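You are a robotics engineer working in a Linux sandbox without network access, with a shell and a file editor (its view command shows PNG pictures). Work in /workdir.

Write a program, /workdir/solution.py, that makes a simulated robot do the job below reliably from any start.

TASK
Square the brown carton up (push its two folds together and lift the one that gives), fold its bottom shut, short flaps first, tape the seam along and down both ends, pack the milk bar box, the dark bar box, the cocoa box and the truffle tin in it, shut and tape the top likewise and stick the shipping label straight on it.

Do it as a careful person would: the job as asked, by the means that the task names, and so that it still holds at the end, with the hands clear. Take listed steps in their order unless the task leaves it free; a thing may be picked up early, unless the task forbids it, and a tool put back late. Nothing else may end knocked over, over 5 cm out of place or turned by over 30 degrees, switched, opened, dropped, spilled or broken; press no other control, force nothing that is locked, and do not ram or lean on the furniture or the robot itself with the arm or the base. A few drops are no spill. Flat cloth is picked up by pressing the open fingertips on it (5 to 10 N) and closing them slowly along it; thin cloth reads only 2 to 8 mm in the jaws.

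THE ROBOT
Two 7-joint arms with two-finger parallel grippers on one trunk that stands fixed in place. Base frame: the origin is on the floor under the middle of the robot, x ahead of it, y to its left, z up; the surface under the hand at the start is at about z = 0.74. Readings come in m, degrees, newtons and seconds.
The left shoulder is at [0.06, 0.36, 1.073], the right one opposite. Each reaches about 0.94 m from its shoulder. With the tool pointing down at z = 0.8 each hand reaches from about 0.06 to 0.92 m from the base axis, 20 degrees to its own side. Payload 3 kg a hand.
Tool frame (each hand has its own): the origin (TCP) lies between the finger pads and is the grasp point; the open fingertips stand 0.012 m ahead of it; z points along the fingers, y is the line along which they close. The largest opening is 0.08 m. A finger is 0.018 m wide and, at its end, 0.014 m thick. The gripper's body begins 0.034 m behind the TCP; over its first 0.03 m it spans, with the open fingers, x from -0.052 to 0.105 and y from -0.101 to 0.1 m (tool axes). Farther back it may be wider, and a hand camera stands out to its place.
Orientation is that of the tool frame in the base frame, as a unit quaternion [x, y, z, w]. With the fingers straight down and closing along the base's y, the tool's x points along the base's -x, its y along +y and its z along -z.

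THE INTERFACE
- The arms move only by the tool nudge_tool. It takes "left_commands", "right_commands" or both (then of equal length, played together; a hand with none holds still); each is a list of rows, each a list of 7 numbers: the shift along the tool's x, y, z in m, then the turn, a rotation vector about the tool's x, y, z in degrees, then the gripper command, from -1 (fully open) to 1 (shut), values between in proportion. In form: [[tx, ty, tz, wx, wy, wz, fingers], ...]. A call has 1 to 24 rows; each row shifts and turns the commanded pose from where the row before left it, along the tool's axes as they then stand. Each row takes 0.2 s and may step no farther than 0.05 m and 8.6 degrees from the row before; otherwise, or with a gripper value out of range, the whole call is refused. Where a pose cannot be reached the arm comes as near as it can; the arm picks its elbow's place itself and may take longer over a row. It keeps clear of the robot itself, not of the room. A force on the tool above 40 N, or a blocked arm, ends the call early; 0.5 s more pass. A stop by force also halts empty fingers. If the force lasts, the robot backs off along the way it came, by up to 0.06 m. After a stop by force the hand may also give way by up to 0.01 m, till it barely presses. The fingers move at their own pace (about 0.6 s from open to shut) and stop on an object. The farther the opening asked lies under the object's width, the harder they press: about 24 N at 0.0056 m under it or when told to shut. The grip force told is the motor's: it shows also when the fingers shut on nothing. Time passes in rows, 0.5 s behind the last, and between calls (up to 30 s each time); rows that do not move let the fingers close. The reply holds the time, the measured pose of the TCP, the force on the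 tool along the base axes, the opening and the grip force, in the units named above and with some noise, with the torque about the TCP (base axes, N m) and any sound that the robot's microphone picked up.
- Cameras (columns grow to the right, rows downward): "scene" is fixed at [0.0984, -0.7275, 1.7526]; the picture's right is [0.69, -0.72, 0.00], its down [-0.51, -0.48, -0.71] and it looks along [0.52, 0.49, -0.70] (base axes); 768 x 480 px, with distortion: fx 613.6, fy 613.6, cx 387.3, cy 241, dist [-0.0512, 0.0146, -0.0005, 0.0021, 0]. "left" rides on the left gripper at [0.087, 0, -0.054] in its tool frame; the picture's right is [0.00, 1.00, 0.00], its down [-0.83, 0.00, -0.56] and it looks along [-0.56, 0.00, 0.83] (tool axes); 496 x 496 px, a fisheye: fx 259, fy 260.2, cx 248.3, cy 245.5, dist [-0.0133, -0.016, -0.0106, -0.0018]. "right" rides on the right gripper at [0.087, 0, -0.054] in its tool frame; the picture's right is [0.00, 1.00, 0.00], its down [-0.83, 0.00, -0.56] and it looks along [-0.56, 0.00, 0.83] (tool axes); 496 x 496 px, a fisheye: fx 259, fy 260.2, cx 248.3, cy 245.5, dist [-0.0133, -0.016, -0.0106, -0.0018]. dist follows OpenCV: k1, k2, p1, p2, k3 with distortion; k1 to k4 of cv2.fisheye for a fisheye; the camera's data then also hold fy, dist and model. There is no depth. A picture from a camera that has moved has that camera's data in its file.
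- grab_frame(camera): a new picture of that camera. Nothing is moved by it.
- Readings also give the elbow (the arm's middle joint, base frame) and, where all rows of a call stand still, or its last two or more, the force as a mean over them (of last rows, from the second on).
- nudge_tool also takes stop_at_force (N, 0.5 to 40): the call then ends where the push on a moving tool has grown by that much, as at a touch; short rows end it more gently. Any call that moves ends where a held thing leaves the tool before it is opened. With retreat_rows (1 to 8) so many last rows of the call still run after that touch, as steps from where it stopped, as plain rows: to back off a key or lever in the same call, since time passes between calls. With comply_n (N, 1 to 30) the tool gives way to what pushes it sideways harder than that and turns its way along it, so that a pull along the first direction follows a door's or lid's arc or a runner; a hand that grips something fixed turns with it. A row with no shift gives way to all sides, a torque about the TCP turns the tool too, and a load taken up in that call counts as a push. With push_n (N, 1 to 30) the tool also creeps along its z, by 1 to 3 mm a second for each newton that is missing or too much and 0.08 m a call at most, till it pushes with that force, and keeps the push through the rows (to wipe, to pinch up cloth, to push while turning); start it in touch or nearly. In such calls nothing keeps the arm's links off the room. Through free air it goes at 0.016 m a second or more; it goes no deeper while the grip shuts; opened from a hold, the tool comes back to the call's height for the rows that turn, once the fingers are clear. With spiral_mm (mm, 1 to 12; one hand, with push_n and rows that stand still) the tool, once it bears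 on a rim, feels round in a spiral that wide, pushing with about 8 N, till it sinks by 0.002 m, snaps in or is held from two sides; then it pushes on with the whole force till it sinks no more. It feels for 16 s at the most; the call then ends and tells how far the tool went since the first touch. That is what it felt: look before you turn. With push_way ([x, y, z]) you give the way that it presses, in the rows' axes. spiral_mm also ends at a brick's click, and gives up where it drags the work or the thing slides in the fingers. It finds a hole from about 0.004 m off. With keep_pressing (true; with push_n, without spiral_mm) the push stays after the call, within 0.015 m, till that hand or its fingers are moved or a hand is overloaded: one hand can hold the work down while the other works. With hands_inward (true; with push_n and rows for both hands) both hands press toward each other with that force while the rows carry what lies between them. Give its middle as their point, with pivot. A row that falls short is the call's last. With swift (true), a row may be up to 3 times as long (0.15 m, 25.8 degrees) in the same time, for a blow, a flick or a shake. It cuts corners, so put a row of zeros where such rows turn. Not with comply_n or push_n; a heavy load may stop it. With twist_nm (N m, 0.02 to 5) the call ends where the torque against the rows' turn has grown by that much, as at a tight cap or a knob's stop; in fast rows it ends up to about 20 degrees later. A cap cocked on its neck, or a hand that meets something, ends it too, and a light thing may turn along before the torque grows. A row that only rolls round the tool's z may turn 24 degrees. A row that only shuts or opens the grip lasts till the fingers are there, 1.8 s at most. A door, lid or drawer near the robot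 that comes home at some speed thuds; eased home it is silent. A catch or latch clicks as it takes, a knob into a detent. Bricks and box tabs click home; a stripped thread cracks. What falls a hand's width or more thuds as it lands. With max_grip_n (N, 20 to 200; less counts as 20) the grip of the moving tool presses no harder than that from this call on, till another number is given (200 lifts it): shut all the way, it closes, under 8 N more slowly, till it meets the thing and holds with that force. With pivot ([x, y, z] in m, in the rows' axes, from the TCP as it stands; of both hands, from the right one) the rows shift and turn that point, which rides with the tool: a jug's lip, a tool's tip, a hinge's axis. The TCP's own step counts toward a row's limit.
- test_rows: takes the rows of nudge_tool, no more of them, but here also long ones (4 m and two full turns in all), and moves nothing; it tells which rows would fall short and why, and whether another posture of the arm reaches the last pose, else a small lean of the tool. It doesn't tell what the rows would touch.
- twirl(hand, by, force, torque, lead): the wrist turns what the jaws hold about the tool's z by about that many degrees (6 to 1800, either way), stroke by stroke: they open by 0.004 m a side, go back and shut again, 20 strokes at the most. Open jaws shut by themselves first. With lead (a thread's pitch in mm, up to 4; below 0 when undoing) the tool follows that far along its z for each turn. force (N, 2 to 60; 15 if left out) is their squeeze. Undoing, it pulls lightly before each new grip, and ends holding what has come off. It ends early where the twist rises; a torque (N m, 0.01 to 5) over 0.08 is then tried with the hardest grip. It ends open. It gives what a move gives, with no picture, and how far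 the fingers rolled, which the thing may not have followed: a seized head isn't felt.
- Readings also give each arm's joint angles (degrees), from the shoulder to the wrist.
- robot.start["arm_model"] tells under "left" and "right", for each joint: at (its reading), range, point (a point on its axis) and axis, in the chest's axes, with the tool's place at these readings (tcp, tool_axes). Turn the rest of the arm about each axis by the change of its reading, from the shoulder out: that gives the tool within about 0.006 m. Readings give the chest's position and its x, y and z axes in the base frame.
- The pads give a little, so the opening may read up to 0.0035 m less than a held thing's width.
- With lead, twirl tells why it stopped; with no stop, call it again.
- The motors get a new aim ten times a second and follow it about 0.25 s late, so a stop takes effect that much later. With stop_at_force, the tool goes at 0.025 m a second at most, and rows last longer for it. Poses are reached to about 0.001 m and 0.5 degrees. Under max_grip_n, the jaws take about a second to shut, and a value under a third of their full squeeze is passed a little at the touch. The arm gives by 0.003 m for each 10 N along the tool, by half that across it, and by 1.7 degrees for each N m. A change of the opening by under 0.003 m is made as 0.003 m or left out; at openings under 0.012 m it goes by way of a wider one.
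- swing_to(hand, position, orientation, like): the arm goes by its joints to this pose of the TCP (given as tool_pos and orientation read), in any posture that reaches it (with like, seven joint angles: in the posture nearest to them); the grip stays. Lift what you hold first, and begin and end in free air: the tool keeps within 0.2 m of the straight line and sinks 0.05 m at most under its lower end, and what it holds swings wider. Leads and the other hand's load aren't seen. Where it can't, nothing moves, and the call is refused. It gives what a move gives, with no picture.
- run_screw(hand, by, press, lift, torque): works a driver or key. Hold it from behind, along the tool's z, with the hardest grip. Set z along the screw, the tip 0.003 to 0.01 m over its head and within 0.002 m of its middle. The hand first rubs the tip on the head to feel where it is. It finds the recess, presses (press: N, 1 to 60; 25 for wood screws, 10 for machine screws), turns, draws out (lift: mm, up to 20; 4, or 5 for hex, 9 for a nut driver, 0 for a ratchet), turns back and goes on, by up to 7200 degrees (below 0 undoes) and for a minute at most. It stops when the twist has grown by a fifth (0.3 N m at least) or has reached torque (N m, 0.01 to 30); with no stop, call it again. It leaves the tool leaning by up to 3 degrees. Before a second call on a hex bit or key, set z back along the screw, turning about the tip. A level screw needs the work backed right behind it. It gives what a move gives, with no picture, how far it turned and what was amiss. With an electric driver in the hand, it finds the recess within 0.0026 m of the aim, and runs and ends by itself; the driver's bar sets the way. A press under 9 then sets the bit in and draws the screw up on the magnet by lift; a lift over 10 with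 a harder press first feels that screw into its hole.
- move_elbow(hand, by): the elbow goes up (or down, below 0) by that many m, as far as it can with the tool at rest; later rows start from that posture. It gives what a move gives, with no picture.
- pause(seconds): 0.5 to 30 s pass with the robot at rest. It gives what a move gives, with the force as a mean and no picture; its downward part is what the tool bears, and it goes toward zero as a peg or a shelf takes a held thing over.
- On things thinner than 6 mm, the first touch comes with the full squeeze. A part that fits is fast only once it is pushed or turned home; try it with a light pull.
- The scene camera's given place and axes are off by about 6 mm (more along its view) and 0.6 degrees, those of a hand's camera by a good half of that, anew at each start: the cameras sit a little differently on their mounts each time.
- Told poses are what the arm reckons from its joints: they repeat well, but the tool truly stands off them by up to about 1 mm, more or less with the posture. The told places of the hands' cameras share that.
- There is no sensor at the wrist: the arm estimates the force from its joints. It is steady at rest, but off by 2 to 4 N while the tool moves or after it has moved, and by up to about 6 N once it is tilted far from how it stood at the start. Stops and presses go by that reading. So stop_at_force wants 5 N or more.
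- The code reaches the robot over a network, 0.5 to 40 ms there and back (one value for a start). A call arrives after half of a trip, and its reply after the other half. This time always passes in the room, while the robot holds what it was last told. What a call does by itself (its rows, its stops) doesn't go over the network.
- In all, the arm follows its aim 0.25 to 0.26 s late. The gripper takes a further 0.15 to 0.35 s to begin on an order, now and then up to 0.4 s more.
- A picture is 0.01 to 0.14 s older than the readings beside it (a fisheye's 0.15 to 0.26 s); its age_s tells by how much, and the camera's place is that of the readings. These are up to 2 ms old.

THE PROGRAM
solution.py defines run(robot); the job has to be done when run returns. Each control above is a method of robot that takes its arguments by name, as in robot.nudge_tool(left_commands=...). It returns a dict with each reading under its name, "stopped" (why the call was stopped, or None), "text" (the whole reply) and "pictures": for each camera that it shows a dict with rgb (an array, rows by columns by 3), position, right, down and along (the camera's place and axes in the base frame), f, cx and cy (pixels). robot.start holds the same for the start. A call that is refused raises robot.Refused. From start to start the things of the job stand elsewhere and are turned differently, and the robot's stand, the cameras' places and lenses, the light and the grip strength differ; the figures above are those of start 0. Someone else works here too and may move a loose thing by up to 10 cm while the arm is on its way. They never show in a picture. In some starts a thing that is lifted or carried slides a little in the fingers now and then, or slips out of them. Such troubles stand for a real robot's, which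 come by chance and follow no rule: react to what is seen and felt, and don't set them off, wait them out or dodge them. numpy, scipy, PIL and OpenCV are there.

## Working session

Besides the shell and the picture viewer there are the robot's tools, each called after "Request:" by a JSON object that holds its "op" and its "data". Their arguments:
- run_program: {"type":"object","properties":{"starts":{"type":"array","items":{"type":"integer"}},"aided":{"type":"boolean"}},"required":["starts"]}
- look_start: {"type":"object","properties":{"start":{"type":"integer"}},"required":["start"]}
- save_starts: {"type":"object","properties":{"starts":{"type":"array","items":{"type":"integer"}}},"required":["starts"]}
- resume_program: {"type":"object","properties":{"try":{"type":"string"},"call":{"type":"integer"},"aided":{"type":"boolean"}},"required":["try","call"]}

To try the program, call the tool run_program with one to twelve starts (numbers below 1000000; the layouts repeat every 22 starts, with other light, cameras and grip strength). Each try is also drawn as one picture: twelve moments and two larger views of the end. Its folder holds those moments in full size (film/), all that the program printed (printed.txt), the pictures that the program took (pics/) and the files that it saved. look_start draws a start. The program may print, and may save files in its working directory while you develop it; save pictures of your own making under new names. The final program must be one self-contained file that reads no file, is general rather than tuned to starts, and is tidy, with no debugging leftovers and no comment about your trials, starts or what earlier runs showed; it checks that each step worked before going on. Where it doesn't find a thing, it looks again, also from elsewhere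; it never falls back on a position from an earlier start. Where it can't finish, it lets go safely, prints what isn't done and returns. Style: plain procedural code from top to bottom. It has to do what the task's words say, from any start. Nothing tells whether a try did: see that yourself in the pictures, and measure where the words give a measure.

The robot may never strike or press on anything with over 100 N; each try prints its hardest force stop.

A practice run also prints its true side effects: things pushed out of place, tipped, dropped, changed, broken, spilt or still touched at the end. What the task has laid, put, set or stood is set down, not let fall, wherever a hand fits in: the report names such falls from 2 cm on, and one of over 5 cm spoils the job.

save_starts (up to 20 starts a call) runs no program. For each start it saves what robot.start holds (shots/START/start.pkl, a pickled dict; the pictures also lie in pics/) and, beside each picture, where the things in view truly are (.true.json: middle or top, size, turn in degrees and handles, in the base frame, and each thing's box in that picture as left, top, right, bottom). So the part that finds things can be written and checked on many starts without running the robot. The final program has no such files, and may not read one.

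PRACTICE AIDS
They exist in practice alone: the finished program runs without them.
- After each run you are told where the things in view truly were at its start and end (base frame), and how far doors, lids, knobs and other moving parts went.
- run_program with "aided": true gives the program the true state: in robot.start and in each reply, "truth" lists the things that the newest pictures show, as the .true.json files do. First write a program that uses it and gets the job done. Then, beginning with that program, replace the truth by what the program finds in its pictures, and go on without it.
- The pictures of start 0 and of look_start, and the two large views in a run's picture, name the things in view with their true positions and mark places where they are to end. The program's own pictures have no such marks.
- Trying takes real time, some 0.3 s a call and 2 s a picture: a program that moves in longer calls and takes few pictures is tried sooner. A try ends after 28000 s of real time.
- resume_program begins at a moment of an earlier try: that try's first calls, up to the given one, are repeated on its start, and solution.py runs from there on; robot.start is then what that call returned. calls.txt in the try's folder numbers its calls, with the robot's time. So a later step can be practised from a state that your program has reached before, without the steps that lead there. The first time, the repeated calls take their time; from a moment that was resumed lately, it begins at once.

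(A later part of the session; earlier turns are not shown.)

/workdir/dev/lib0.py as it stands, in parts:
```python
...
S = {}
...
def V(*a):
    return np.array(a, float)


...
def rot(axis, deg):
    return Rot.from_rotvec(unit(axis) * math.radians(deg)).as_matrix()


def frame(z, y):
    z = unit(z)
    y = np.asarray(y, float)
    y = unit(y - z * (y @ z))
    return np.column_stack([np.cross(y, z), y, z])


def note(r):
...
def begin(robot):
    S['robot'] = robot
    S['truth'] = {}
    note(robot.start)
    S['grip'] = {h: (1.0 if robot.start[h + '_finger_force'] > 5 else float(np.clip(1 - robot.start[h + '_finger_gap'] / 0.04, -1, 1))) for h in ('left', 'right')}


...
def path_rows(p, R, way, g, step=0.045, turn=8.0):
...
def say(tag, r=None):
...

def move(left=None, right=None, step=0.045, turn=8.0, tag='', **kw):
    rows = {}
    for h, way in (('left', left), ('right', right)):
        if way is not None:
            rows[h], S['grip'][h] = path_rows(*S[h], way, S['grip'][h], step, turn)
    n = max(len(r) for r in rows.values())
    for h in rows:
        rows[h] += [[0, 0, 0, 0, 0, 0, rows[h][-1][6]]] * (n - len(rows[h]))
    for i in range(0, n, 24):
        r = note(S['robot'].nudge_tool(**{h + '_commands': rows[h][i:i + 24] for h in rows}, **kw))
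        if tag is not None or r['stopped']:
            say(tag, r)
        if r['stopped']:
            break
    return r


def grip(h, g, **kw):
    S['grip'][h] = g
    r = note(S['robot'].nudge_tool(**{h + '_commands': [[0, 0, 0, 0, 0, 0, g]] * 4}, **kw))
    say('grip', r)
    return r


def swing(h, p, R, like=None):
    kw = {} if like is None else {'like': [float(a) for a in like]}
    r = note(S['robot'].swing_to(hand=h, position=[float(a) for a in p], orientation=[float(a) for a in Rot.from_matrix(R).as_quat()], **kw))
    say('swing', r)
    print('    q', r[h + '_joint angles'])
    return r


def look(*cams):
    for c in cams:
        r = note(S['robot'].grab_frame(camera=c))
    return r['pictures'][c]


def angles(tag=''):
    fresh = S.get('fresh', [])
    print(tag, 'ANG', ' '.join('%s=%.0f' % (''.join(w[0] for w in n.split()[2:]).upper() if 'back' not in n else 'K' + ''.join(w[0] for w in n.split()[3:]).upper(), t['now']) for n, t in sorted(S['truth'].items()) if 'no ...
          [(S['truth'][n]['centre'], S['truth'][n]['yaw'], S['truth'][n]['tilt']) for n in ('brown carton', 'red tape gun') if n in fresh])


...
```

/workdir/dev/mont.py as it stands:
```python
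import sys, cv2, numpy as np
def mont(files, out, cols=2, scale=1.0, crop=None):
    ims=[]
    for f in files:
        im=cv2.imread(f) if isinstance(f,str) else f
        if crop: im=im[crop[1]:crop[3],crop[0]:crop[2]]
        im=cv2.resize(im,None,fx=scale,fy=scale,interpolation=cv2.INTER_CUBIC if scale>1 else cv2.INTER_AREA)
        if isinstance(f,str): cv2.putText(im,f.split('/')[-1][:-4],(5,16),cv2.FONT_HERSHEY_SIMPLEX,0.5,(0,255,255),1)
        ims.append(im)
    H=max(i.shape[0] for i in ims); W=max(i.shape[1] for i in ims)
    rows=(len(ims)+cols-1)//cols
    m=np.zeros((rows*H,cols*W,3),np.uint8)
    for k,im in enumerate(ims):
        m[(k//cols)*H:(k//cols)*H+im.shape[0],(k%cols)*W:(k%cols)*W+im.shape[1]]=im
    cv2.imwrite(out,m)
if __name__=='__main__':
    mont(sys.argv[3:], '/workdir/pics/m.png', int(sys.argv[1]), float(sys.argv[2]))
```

Request:
{"op": "resume_program", "data": {"try": "009_start8", "call": 12, "aided": true}}

```text
start 8: the program ran to its end; ended at 68 s after 34 calls; force stops 2, the hardest at 47 N; side effects: none; picture: runs/010_start8/film.png
truly, at the start (base frame, m): brown carton middle [0.664, -0.25, 0.742], turned -61.0 degrees; milk bar box middle [0.599, 0.072, 0.758], turned -100.0 degrees; brown carton inside top [0.625, -0.271, 0.818], turned -61.0 degrees; dark bar box middle [0.808, 0.117, 0.758], turned 159.0 degrees; cocoa box middle [0.691, 0.033, 0.758], turned -112.0 degrees; truffle tin middle [0.793, -0.021, 0.758], turned -18.0 degrees; shipping label middle [0.91, -0.05, 0.815], turned -101.0 degrees; brown carton left bottom flap middle [0.572, -0.26, 0.748], turned to 0.0 degrees (shut 90.0, open 0.0); brown carton front bottom flap middle [0.586, -0.293, 0.742], turned to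 0.0 degrees (shut 90.0, open 0.0); brown carton left wall middle [0.647, -0.219, 0.748], turned to 2.0 degrees (shut 90.0, open 0.0); brown carton left top flap middle [0.721, -0.178, 0.748], turned to 0.0 degrees (shut 90.0, open 0.0); brown carton front top flap middle [0.741, -0.206, 0.742], turned to 0.0 degrees (shut 90.0, open 0.0); brown carton back bottom flap middle [0.659, -0.424, 0.751], turned to 0.0 degrees (shut 90.0, open 0.0); brown carton back wall middle [0.737, -0.381, 0.751], turned to 178.0 degrees (shut 90.0, open 0.0); brown carton right bottom flap middle [0.68, -0.453, 0.744], turned to -0.0 degrees (shut 90.0, open 0.0); brown carton right wall middle [0.754, -0.411, 0.744], turned to 2.0 degrees (shut 90.0, open 0.0)
truly, at the end (base frame, m): brown carton middle [0.654, -0.23, 0.742], turned -61.0 degrees; milk bar box middle [0.599, 0.072, 0.758], turned -100.0 degrees; brown carton inside top [0.615, -0.252, 0.818], turned -61.0 degrees; dark bar box middle [0.808, 0.117, 0.758], turned 159.0 degrees; cocoa box middle [0.691, 0.033, 0.758], turned -112.0 degrees; truffle tin middle [0.793, -0.021, 0.758], turned -18.0 degrees; shipping label middle [0.91, -0.05, 0.815], turned -101.0 degrees; brown carton left wall middle [0.634, -0.193, 0.775], turned to 23.6 degrees (shut 90.0, open 0.0); brown carton right wall middle [0.74, -0.388, 0.772], turned to 23.6 degrees (shut 90.0, open 0.0); brown carton left bottom flap middle [0.559, -0.234, 0.775], turned to 0.0 degrees (shut 90.0, open 0.0); brown carton left top flap middle [0.708, -0.153, 0.775], turned to 0.0 degrees (shut 90.0, open 0.0); brown carton right bottom flap middle [0.665, -0.428, 0.772], turned to 0.1 degrees (shut 90.0, open 0.0); brown carton right top flap middle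 [0.814, -0.347, 0.772], turned to 0.2 degrees (shut 90.0, open 0.0); brown carton back wall middle [0.72, -0.351, 0.806], turned to 156.4 degrees (shut 90.0, open 0.0); brown carton front bottom flap middle [0.576, -0.273, 0.742], turned to 0.1 degrees (shut 90.0, open 0.0); brown carton front top flap middle [0.732, -0.188, 0.742], turned to 0.2 degrees (shut 90.0, open 0.0)
truly, parts that move: brown carton left bottom flap turns from 90 (shut) to 0 (open) degrees: 0 at the start, 0 to 0 on the way, 0 at the end; brown carton front bottom flap turns from 90 (shut) to 0 (open) degrees: 0 at the start, 0 to 0.1 on the way, 0.1 at the end; brown carton left wall turns from 90 (shut) to 0 (open) degrees: 2 at the start, 2 to 62.9 on the way, 23.6 at the end; brown carton left top flap turns from 90 (shut) to 0 (open) degrees: 0 at the start, 0 to 0 on the way, 0 at the end; brown carton front top flap turns from 90 (shut) to 0 (open) degrees: 0 at the start, 0 to 0.2 on the way, 0.2 at the end; brown carton back bottom flap turns from 90 (shut) to 0 (open) degrees: 0 at the start, 0 to 0 on the way, 0 at the end; brown carton back wall turns from 90 (shut) to 0 (open) degrees: 178 at the start, 117.1 to 178 on the way, 156.4 at the end; brown carton right bottom flap turns from 90 (shut) to 0 (open) degrees: -0 at the start, -0 to 0.2 on the way, 0.1 at the end
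] F[-1.7  0.5  0.6] gap 0.0800/0 | r [ 0.7892 -0.4854  0.7945] F[-0.4  1.1 -1.4] gap 0.0800/0
 ANG KBF=0 KTF=0 KW=166 FBF=0 FTF=0 LBF=0 LTF=0 LW=14 RBF=0 [([0.66, -0.25, 0.742], -61.0, 0)]
 ANG KBF=0 KTF=0 KW=166 FBF=0 FTF=0 LBF=0 LTF=0 LW=14 RBF=0 [([0.66, -0.25, 0.742], -61.0, 0)]
arc70 t=37.3 | l [ 0.5936 -0.1273  0.7577] F[-9.1 13.5  7.2] gap 0.0800/0 | r [ 0.7418 -0.4004  0.8887] F[  4.1 -12.4  18.3] gap 0.0800/0
 ANG KBF=0 KTF=0 KW=117 FBF=0 LBF=0 LTF=0 LW=63 RBF=0 RW=63 [([0.654, -0.236, 0.742], -62.0, 0)]
back t=38.2 | l [ 0.5946 -0.1268  0.7583] F[-2.6  4.1  4.7] gap 0.0799/0 | r [ 0.7435 -0.3999  0.8888] F[ 1.6 -3.7  2.7] gap 0.0800/0
    >> stops so far: 1, the hardest at 47 N
    >> stopped in row 2 (right hand): the force on the tool passed its limit at 47 N (the readings are from after the stop); the commanded pose is now the me
 ANG KBF=0 KTF=0 KW=118 FBF=0 LBF=0 LTF=0 LW=62 RBF=0 RW=62 [([0.655, -0.235, 0.742], -62.0, 0)]
 ANG KBF=0 KTF=0 KW=117 FBF=0 LBF=0 LTF=0 LW=63 RBF=0 RW=63 [([0.655, -0.235, 0.742], -62.0, 0)]
arc90 t=45.8 | l [ 0.5939 -0.1227  0.7577] F[-2.8  1.1  3.3] gap 0.0800/0 | r [ 0.7435 -0.4025  0.8857] F[-0.5 -2.9  3.3] gap 0.0800/0
    >> stops so far: 2, the hardest at 47 N
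    >> stopped in row 4 (right hand): the force on the tool passed its limit at 41 N (the readings are from after the stop); the commanded pose is now the me
 ANG KBF=0 KTF=0 KW=120 FBF=0 FTF=0 LBF=0 LTF=0 LW=60 RBF=0 [([0.654, -0.231, 0.742], -62.0, 0)]
back t=47.8 | l [ 0.5937 -0.1233  0.7579] F[-2.2  1.1  1.7] gap 0.0800/0 | r [ 0.7526 -0.4181  0.8738] F[-0.2 -0.7 -0.7] gap 0.0800/0
    >> stops so far: 2, the hardest at 47 N
 ANG KBF=0 KTF=0 KW=129 FBF=0 FTF=0 LBF=0 LTF=0 LW=51 RBF=0 [([0.654, -0.23, 0.742], -61.0, 0)]
 ANG KBF=0 KTF=0 KW=129 FBF=0 FTF=0 LBF=0 LTF=0 LW=51 RBF=0 [([0.654, -0.231, 0.742], -61.0, 0)]
arc105 t=58.0 | l [ 0.5939 -0.1234  0.7573] F[-0.3 -0.7 -0.5] gap 0.0800/0 | r [ 0.6956 -0.3155  0.8781] F[-0.5  0.1 -0.5] gap 0.0800/0
    >> stops so far: 2, the hardest at 47 N
 ANG KBF=0 KTF=0 KW=156 FBF=0 FTF=0 LBF=0 LTF=0 LW=24 RW=24 [([0.654, -0.23, 0.742], -61.0, 0)]
back t=59.7 | l [ 0.5938 -0.1231  0.7573] F[ 0.2 -0.5 -0.5] gap 0.0800/0 | r [ 0.7352 -0.3856  0.8834] F[ 0.1 -1.3  0.8] gap 0.0800/0
    >> stops so far: 2, the hardest at 47 N
 ANG KBF=0 KTF=0 KW=156 LBF=0 LTF=0 LW=24 RBF=0 RTF=0 RW=24 [([0.654, -0.23, 0.742], -61.0, 0)]
 ANG KBF=0 KTF=0 KW=156 LBF=0 LTF=0 LW=24 RBF=0 RTF=0 RW=24 [([0.654, -0.23, 0.742], -61.0, 0)]
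```

```bash
cd /workdir/runs/010_start8; head -14 printed.txt | cut -c1-200; ls pics/*.png | tr '\n' ' '; cd pics; python3 /workdir/dev/mont.py 2 1.2 $(ls *_scene.png | sed -n '8p;9p;12p;15p')
```

```text
push t=19.1 | l [ 0.6036 -0.1383  0.752 ] F[-8.6 13.   3.4] gap 0.0800/0 | r [ 0.7858 -0.4746  0.7908] F[  6.9 -14.    0.8] gap 0.0800/0
 ANG KBF=0 KTF=0 KW=163 FBF=0 FTF=0 LBF=0 LTF=0 LW=17 RBF=-0 [([0.659, -0.245, 0.742], -61.0, 0)]
push t=22.1 | l [ 0.6041 -0.141   0.7519] F[-3.9  5.4  0.4] gap 0.0800/0 | r [ 0.7838 -0.4674  0.819 ] F[ 2.7 -5.3 -1. ] gap 0.0800/0
 ANG KBF=0 KTF=0 KW=152 FBF=0 FTF=0 LBF=0 LTF=0 LW=28 RBF=-0 [([0.661, -0.247, 0.743], -61.0, 1)]
arc45 t=24.8 | l [ 0.6033 -0.1386  0.7522] F[-8.3 12.8  3.1] gap 0.0800/0 | r [ 0.7659 -0.4449  0.8485] F[  4.7 -12.2   9.6] gap 0.0800/0
 ANG KBF=0 KTF=0 KW=134 FBF=0 FTF=0 LBF=0 LTF=0 LW=46 RBF=-0 [([0.657, -0.247, 0.742], -62.0, 0)]
back t=26.7 | l [ 0.6047 -0.1429  0.753 ] F[-1.7  0.5  0.6] gap 0.0800/0 | r [ 0.7892 -0.4854  0.7945] F[-0.4  1.1 -1.4] gap 0.0800/0
 ANG KBF=0 KTF=0 KW=166 FBF=0 FTF=0 LBF=0 LTF=0 LW=14 RBF=0 [([0.66, -0.25, 0.742], -61.0, 0)]
 ANG KBF=0 KTF=0 KW=166 FBF=0 FTF=0 LBF=0 LTF=0 LW=14 RBF=0 [([0.66, -0.25, 0.742], -61.0, 0)]
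arc70 t=37.3 | l [ 0.5936 -0.1273  0.7577] F[-9.1 13.5  7.2] gap 0.0800/0 | r [ 0.7418 -0.4004  0.8887] F[  4.1 -12.4  18.3] gap 0.0800/0
 ANG KBF=0 KTF=0 KW=117 FBF=0 LBF=0 LTF=0 LW=63 RBF=0 RW=63 [([0.654, -0.236, 0.742], -62.0, 0)]
back t=38.2 | l [ 0.5946 -0.1268  0.7583] F[-2.6  4.1  4.7] gap 0.0799/0 | r [ 0.7435 -0.3999  0.8888] F[ 1.6 -3.7  2.7] gap 0.0800/0
    >> stops so far: 1, the hardest at 47 N
    >> stopped in row 2 (right hand): the force on the tool passed its limit at 47 N (the readings are from after the stop); the commanded pose is now the me
pics/015_scene.png pics/016_scene.png pics/018_scene.png pics/020_scene.png pics/022_scene.png pics/024_scene.png pics/027_scene.png pics/031_scene.png pics/033_scene.png pics/036_scene.png pics/039_scene.png pics/041_scene.png pics/044_scene.png pics/047_scene.png pics/049_scene.png pics/052_scene.png 
```

View /workdir/pics/m.png

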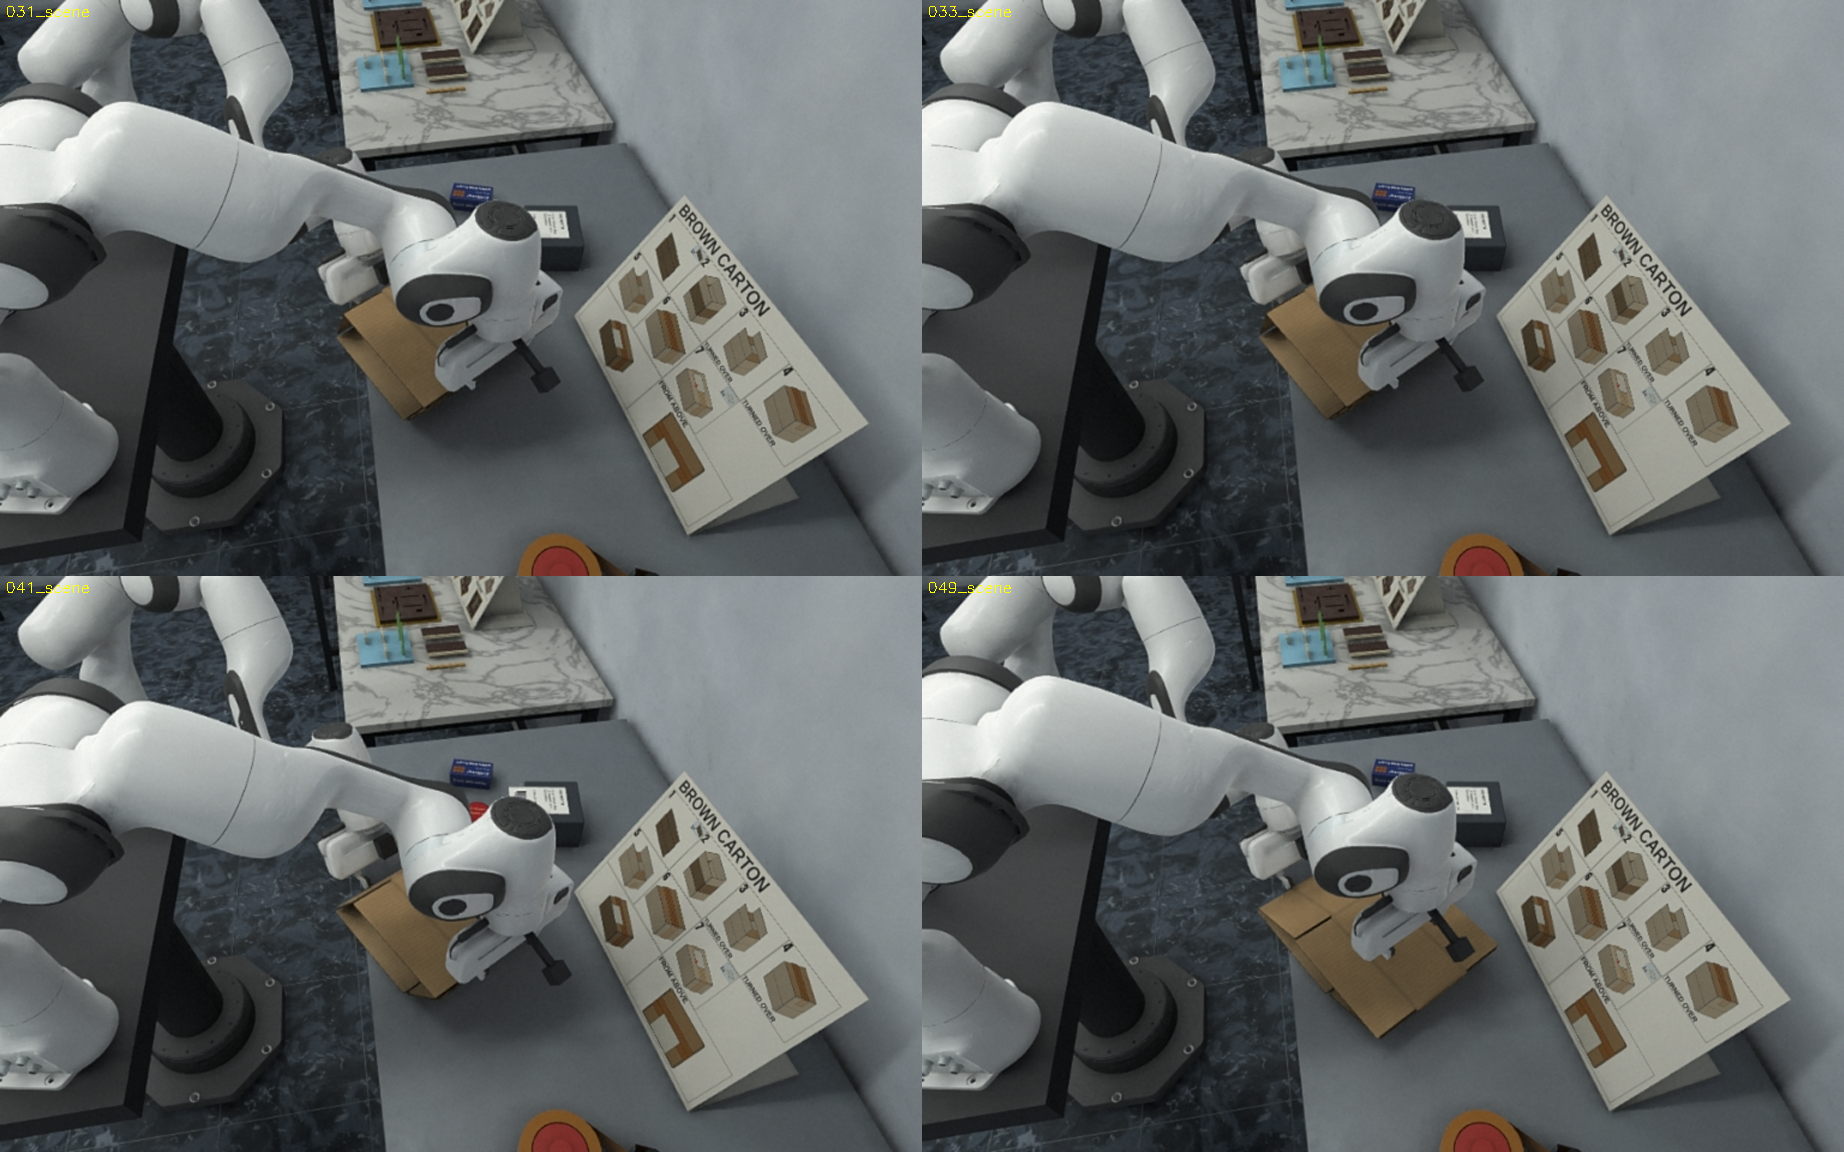

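```bash
cd /workdir/dev
python3 - << 'EOF'
s=open('lib0.py').read()
s=s.replace("""    S['truth'] = {}
    note(robot.start)
""","""    S['truth'] = {}
    note(robot.start)
    S['cmd'] = {h: S[h] for h in ('left', 'right')}
""")
a=s.index("def move("); b=s.index("def grip(")
s=s[:a]+'''def sync(*hs):
    for h in hs or ('left', 'right'):
        S['cmd'][h] = S[h]


def move(left=None, right=None, step=0.045, turn=8.0, tag='', **kw):
    rows = {}
    for h, way in (('left', left), ('right', right)):
        if way is not None:
            rows[h], S['grip'][h] = path_rows(*S['cmd'][h], way, S['grip'][h], step, turn)
            S['cmd'][h] = (np.asarray(way[-1][0], float), way[-1][1])
    n = max(len(r) for r in rows.values())
    for h in rows:
        rows[h] += [[0, 0, 0, 0, 0, 0, rows[h][-1][6]]] * (n - len(rows[h]))
    for i in range(0, n, 24):
        r = note(S['robot'].nudge_tool(**{h + '_commands': rows[h][i:i + 24] for h in rows}, **kw))
        bad = r['stopped'] or 'out of reach' in r['text']
        if tag is not None or bad:
            say(tag, r)
        if bad:
            sync(*rows)
            break
    return r


'''+s[b:]
s=s.replace("    say('swing', r)\n","    say('swing', r)\n    S['cmd'][h] = (np.asarray(p, float), R)\n")
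open('lib0.py','w').write(s)
EOF
cat > e8.py << 'EOF'

def run(robot):
    begin(robot)
    T = S['truth']['brown carton']
    c = V(*T['centre']); c[2] = 0.74
    yaw = T['yaw'] + 90
    def L(c, yaw, y, z, t=0):
        G = rot(Z, yaw); R = rot(G[:, 0], -t) @ frame(-Z, G[:, 0]); return c + G[:, 1] * y + Z * z - R @ V(-0.009, 0, 0.012), R
    def Rr(c, yaw, y, z, t=0):
        G = rot(Z, yaw); R = rot(G[:, 0], t) @ frame(-Z, -G[:, 0]); return c + G[:, 1] * y + Z * z - R @ V(-0.009, 0, 0.012), R
    move(left=[L(c, yaw, 0.12, 0.08)], right=[Rr(c, yaw, -0.27, 0.08)], tag=None)
    move(left=[L(c, yaw, 0.122, 0.001), L(c, yaw, 0.110, 0.001)], right=[Rr(c, yaw, -0.272, 0.001), Rr(c, yaw, -0.2605, 0.001)], step=0.02, tag='in')
    c1 = V(0.66, -0.25, 0.74)
    ks = np.linspace(0, 1, 12)[1:]
    move(left=[L(c + (c1 - c) * k, yaw * (1 - k), 0.110, 0.001) for k in ks], right=[Rr(c + (c1 - c) * k, yaw * (1 - k), -0.2605, 0.001) for k in ks], tag='carry')
    c, yaw = c1, 0
    look('scene'); angles()
    RR = S['cmd']['right'][1]
    way = [float(a) for a in RR.T @ Y]
    for F, dz, n in ((15, 0, 4), (28, 0, 6), (28, 0.012, 10), (18, 0.02, 10), (10, 0.02, 10)):
        d = RR.T @ Z * dz / n
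        note(robot.nudge_tool(right_commands=[[*map(float, d), 0, 0, 0, -1]] * n, push_n=F, push_way=way))
        say('push')
    look('scene'); angles()
    p, R = S['right']
    S['cmd']['right'] = (p + Y * 0.003, RR)
    def arc(a, below, off=0.0):
        a = math.radians(a)
        return Rr(c, 0, -0.11 - 0.15 * math.cos(a) - 0.0035 * math.sin(a) - off, 0.007 + 0.15 * math.sin(a) - below)
    move(right=[arc(a, 0.012) for a in np.linspace(24, 45, 7)[1:]], tag='45')
    look('scene'); angles()
    move(left=[L(c, 0, 0.112, 0.001 + 0.018 * math.sin(math.radians(t)), t) for t in np.linspace(0, 30, 5)[1:]], tag='tilt')
    look('scene'); angles()
    move(right=[arc(a, 0.012 + 0.01 * (a - 45) / 35) for a in np.linspace(45, 80, 10)[1:]], tag='80')
    look('scene'); angles()
    move(right=[arc(80, 0.04)], step=0.004, tag='sink')
    move(right=[arc(80, 0.052)], step=0.004, tag='sink')
    look('scene'); angles()
    move(left=[L(c, 0, 0.16, 0.05, 30), L(c, 0, 0.25, 0.2, 0)], tag='away')
    a0 = 80
    for a1 in (110, 120, 130):
        move(right=[arc(a, 0.052) for a in np.linspace(a0, a1, 12)[1:]], tag='over')
        look('scene'); angles()
        move(right=[arc(a, 0.052) for a in np.linspace(a1, a1 - 22, 6)[1:]] + [arc(a1 - 22, 0.035), arc(a1 - 45, 0.03, 0.01)], tag='back')
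        look('scene'); angles()
        a0 = S['truth']['brown carton left wall']['now']
        if a0 > 86:
            break
        if a0 < 75:
            break
        move(right=[arc(a0, 0.03), arc(a0, 0.052)], step=0.005, tag='again')
EOF
cat lib0.py e8.py > ../solution.py
```

```text
(no output)
```

Request:
{"op": "run_program", "data": {"starts": [8], "aided": true}}

```text
start 8: the program ran to its end; ended at 34 s after 24 calls; force stops 0; side effects: none; picture: runs/011_start8/film.png
truly, at the start (base frame, m): brown carton middle [0.664, -0.25, 0.742], turned -61.0 degrees; milk bar box middle [0.599, 0.072, 0.758], turned -100.0 degrees; brown carton inside top [0.625, -0.271, 0.818], turned -61.0 degrees; dark bar box middle [0.808, 0.117, 0.758], turned 159.0 degrees; cocoa box middle [0.691, 0.033, 0.758], turned -112.0 degrees; truffle tin middle [0.793, -0.021, 0.758], turned -18.0 degrees; shipping label middle [0.91, -0.05, 0.815], turned -101.0 degrees; brown carton left bottom flap middle [0.572, -0.26, 0.748], turned to 0.0 degrees (shut 90.0, open 0.0); brown carton front bottom flap middle [0.586, -0.293, 0.742], turned to 0.0 degrees (shut 90.0, open 0.0); brown carton left wall middle [0.647, -0.219, 0.748], turned to 2.0 degrees (shut 90.0, open 0.0); brown carton left top flap middle [0.721, -0.178, 0.748], turned to 0.0 degrees (shut 90.0, open 0.0); brown carton front top flap middle [0.741, -0.206, 0.742], turned to 0.0 degrees (shut 90.0, open 0.0); brown carton back bottom flap middle [0.659, -0.424, 0.751], turned to 0.0 degrees (shut 90.0, open 0.0); brown carton back wall middle [0.737, -0.381, 0.751], turned to 178.0 degrees (shut 90.0, open 0.0); brown carton right bottom flap middle [0.68, -0.453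, 0.744], turned to -0.0 degrees (shut 90.0, open 0.0); brown carton right wall middle [0.754, -0.411, 0.744], turned to 2.0 degrees (shut 90.0, open 0.0)
truly, at the end (base frame, m): brown carton middle [0.658, -0.128, 0.742], turned -90.0 degrees; milk bar box middle [0.599, 0.072, 0.758], turned -100.0 degrees; brown carton inside top [0.614, -0.129, 0.818], turned -90.0 degrees; dark bar box middle [0.808, 0.117, 0.758], turned 159.0 degrees; cocoa box middle [0.695, 0.05, 0.758], turned -114.0 degrees; truffle tin middle [0.801, 0.001, 0.758], turned -27.0 degrees; shipping label middle [0.91, -0.05, 0.815], turned -101.0 degrees; brown carton right wall middle [0.659, -0.3, 0.787], turned to 36.8 degrees (shut 90.0, open 0.0); brown carton left wall middle [0.658, -0.077, 0.79], turned to 36.8 degrees (shut 90.0, open 0.0); brown carton right top flap middle [0.744, -0.299, 0.787], turned to 0.3 degrees (shut 90.0, open 0.0); brown carton right bottom flap middle [0.574, -0.299, 0.788], turned to 1.3 degrees (shut 90.0, open 0.0); brown carton back wall middle [0.659, -0.248, 0.835], turned to 143.2 degrees (shut 90.0, open 0.0); brown carton left top flap middle [0.743, -0.077, 0.79], turned to 0.9 degrees (shut 90.0, open 0.0); brown carton left bottom flap middle [0.573, -0.078, 0.79], turned to 0.0 degrees (shut 90.0, open 0.0); brown carton back top flap middle [0.748, -0.248, 0.835], turned to 0.0 degrees (shut 90.0, open 0.0); brown carton back bottom flap middle [0.57, -0.249, 0.835], turned to 0.0 degrees (shut 90.0, open 0.0)
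truly, parts that move: brown carton left bottom flap turns from 90 (shut) to 0 (open) degrees: 0 at the start, 0 to 0 on the way, 0 at the end; brown carton front bottom flap turns from 90 (shut) to 0 (open) degrees: 0 at the start, 0 to 0.1 on the way, 0.1 at the end; brown carton left wall turns from 90 (shut) to 0 (open) degrees: 2 at the start, 2 to 86.8 on the way, 36.8 at the end; brown carton left top flap turns from 90 (shut) to 0 (open) degrees: 0 at the start, 0 to 0.9 on the way, 0.9 at the end; brown carton front top flap turns from 90 (shut) to 0 (open) degrees: 0 at the start, 0 to 0.1 on the way, 0.1 at the end; brown carton back bottom flap turns from 90 (shut) to 0 (open) degrees: 0 at the start, 0 to 0 on the way, 0 at the end; brown carton back wall turns from 90 (shut) to 0 (open) degrees: 178 at the start, 93.2 to 178 on the way, 143.2 at the end; brown carton right bottom flap turns from 90 (shut) to 0 (open) degrees: -0 at the start, -0 to 1.5 on the way, 1.3 at the end
99, 0.769], 15.0, 0)]
push t=9.5 | l [ 0.6608 -0.1276  0.7525] F[-2.4 10.5  3. ] gap 0.0799/0 | r [ 0.6587 -0.5153  0.7539] F[  0.7 -12.   -1.3] gap 0.0800/0
push t=11.2 | l [ 0.6635 -0.1213  0.7522] F[-3.2 20.7  3.6] gap 0.0800/0 | r [ 0.6587 -0.5087  0.7551] F[  0.1 -24.1  -0.4] gap 0.0800/0
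push t=13.8 | l [ 0.6643 -0.1196  0.7522] F[-3.1 23.9  3.5] gap 0.0800/0 | r [ 0.6582 -0.5062  0.7672] F[ -1.2 -26.5  -0.2] gap 0.0800/0
push t=16.3 | l [ 0.6628 -0.1233  0.7527] F[-2.4 17.1  2.6] gap 0.0800/0 | r [ 0.6591 -0.5066  0.7874] F[ -1.7 -17.7   0.8] gap 0.0800/0
push t=18.8 | l [ 0.6609 -0.1282  0.7525] F[-2.   7.   1.6] gap 0.0800/0 | r [ 0.6597 -0.5061  0.8063] F[-0.4 -7.  -0.9] gap 0.0800/0
 ANG KBF=0 KTF=0 KW=157 FBF=0 FTF=0 LBF=0 LTF=0 LW=23 [([0.661, -0.248, 0.742], -90.0, 0), ([0.735, -0.699, 0.769], 15.0, 0)]
45 t=20.6 | l [ 0.6601 -0.1294  0.7523] F[-1.6  3.7  0.2] gap 0.0800/0 | r [ 0.6599 -0.4786  0.8527] F[-1.2 -4.8  0.6] gap 0.0800/0
 ANG KBF=0 KTF=0 KW=135 FBF=0 FTF=0 LBF=0 LTF=0 LW=45 RBF=-0 [([0.661, -0.251, 0.742], -90.0, 0)]
tilt t=21.9 | l [ 0.6607 -0.1271  0.7667] F[-2.5 -2.4 15.8] gap 0.0800/0 | r [ 0.6598 -0.4781  0.8527] F[-1.5 -4.   1.5] gap 0.0800/0
 ANG KBF=0 KTF=0 KW=131 FBF=0 LBF=0 LTF=0 LW=49 RBF=-0 RTF=-0 [([0.662, -0.25, 0.751], -90.0, 5)]
80 t=24.3 | l [ 0.6609 -0.1266  0.7669] F[-3.1 -1.8 15.8] gap 0.0800/0 | r [ 0.6597 -0.3984  0.8856] F[-0.2 -5.6  2.8] gap 0.0800/0
 ANG KBF=0 KTF=0 KW=93 LBF=0 LTF=0 LW=87 RBF=-0 RTF=-0 RW=87 [([0.662, -0.255, 0.752], -90.0, 5)]
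sink t=25.8 | l [ 0.6609 -0.1262  0.7674] F[-3.3 -1.4 16.7] gap 0.0800/0 | r [ 0.6592 -0.3982  0.8667] F[-0.5 -3.4  2.2] gap 0.0800/0
sink t=27.1 | l [ 0.661  -0.1261  0.7674] F[-2.1 -1.9 15.8] gap 0.0800/0 | r [ 0.6599 -0.3983  0.8605] F[-3.6 -2.2 11.1] gap 0.0800/0
 ANG KBF=0 KW=99 FTF=0 LBF=0 LTF=0 LW=81 RBF=2 RTF=0 RW=81 [([0.662, -0.251, 0.742], -90.0, 0)]
away t=29.1 | l [0.6596 0.0082 0.9523] F[ 0.6 -0.8  0.7] gap 0.0800/0 | r [ 0.6613 -0.3981  0.8604] F[-2.1 -2.6 11.3] gap 0.0800/0
over t=31.8 | l [0.6598 0.0085 0.9523] F[ 0.5 -0.8  0.9] gap 0.0800/0 | r [ 0.6606 -0.3209  0.8479] F[-0.2 -1.5  0.1] gap 0.0800/0
 ANG KBF=0 KTF=0 KW=117 LBF=0 LTF=1 LW=63 RBF=1 RTF=0 RW=63 [([0.659, -0.13, 0.742], -90.0, 0)]
back t=33.9 | l [0.6599 0.0087 0.9524] F[ 1.2 -0.1  1.5] gap 0.0800/0 | r [ 0.6601 -0.445   0.8637] F[ 0.7  1.2 -1.8] gap 0.0800/0
 ANG KBF=0 KTF=0 KW=143 FBF=0 FTF=0 LBF=0 LTF=1 LW=37 [([0.658, -0.128, 0.742], -90.0, 0), ([0.735, -0.699, 0.769], 15.0, 0)]
```

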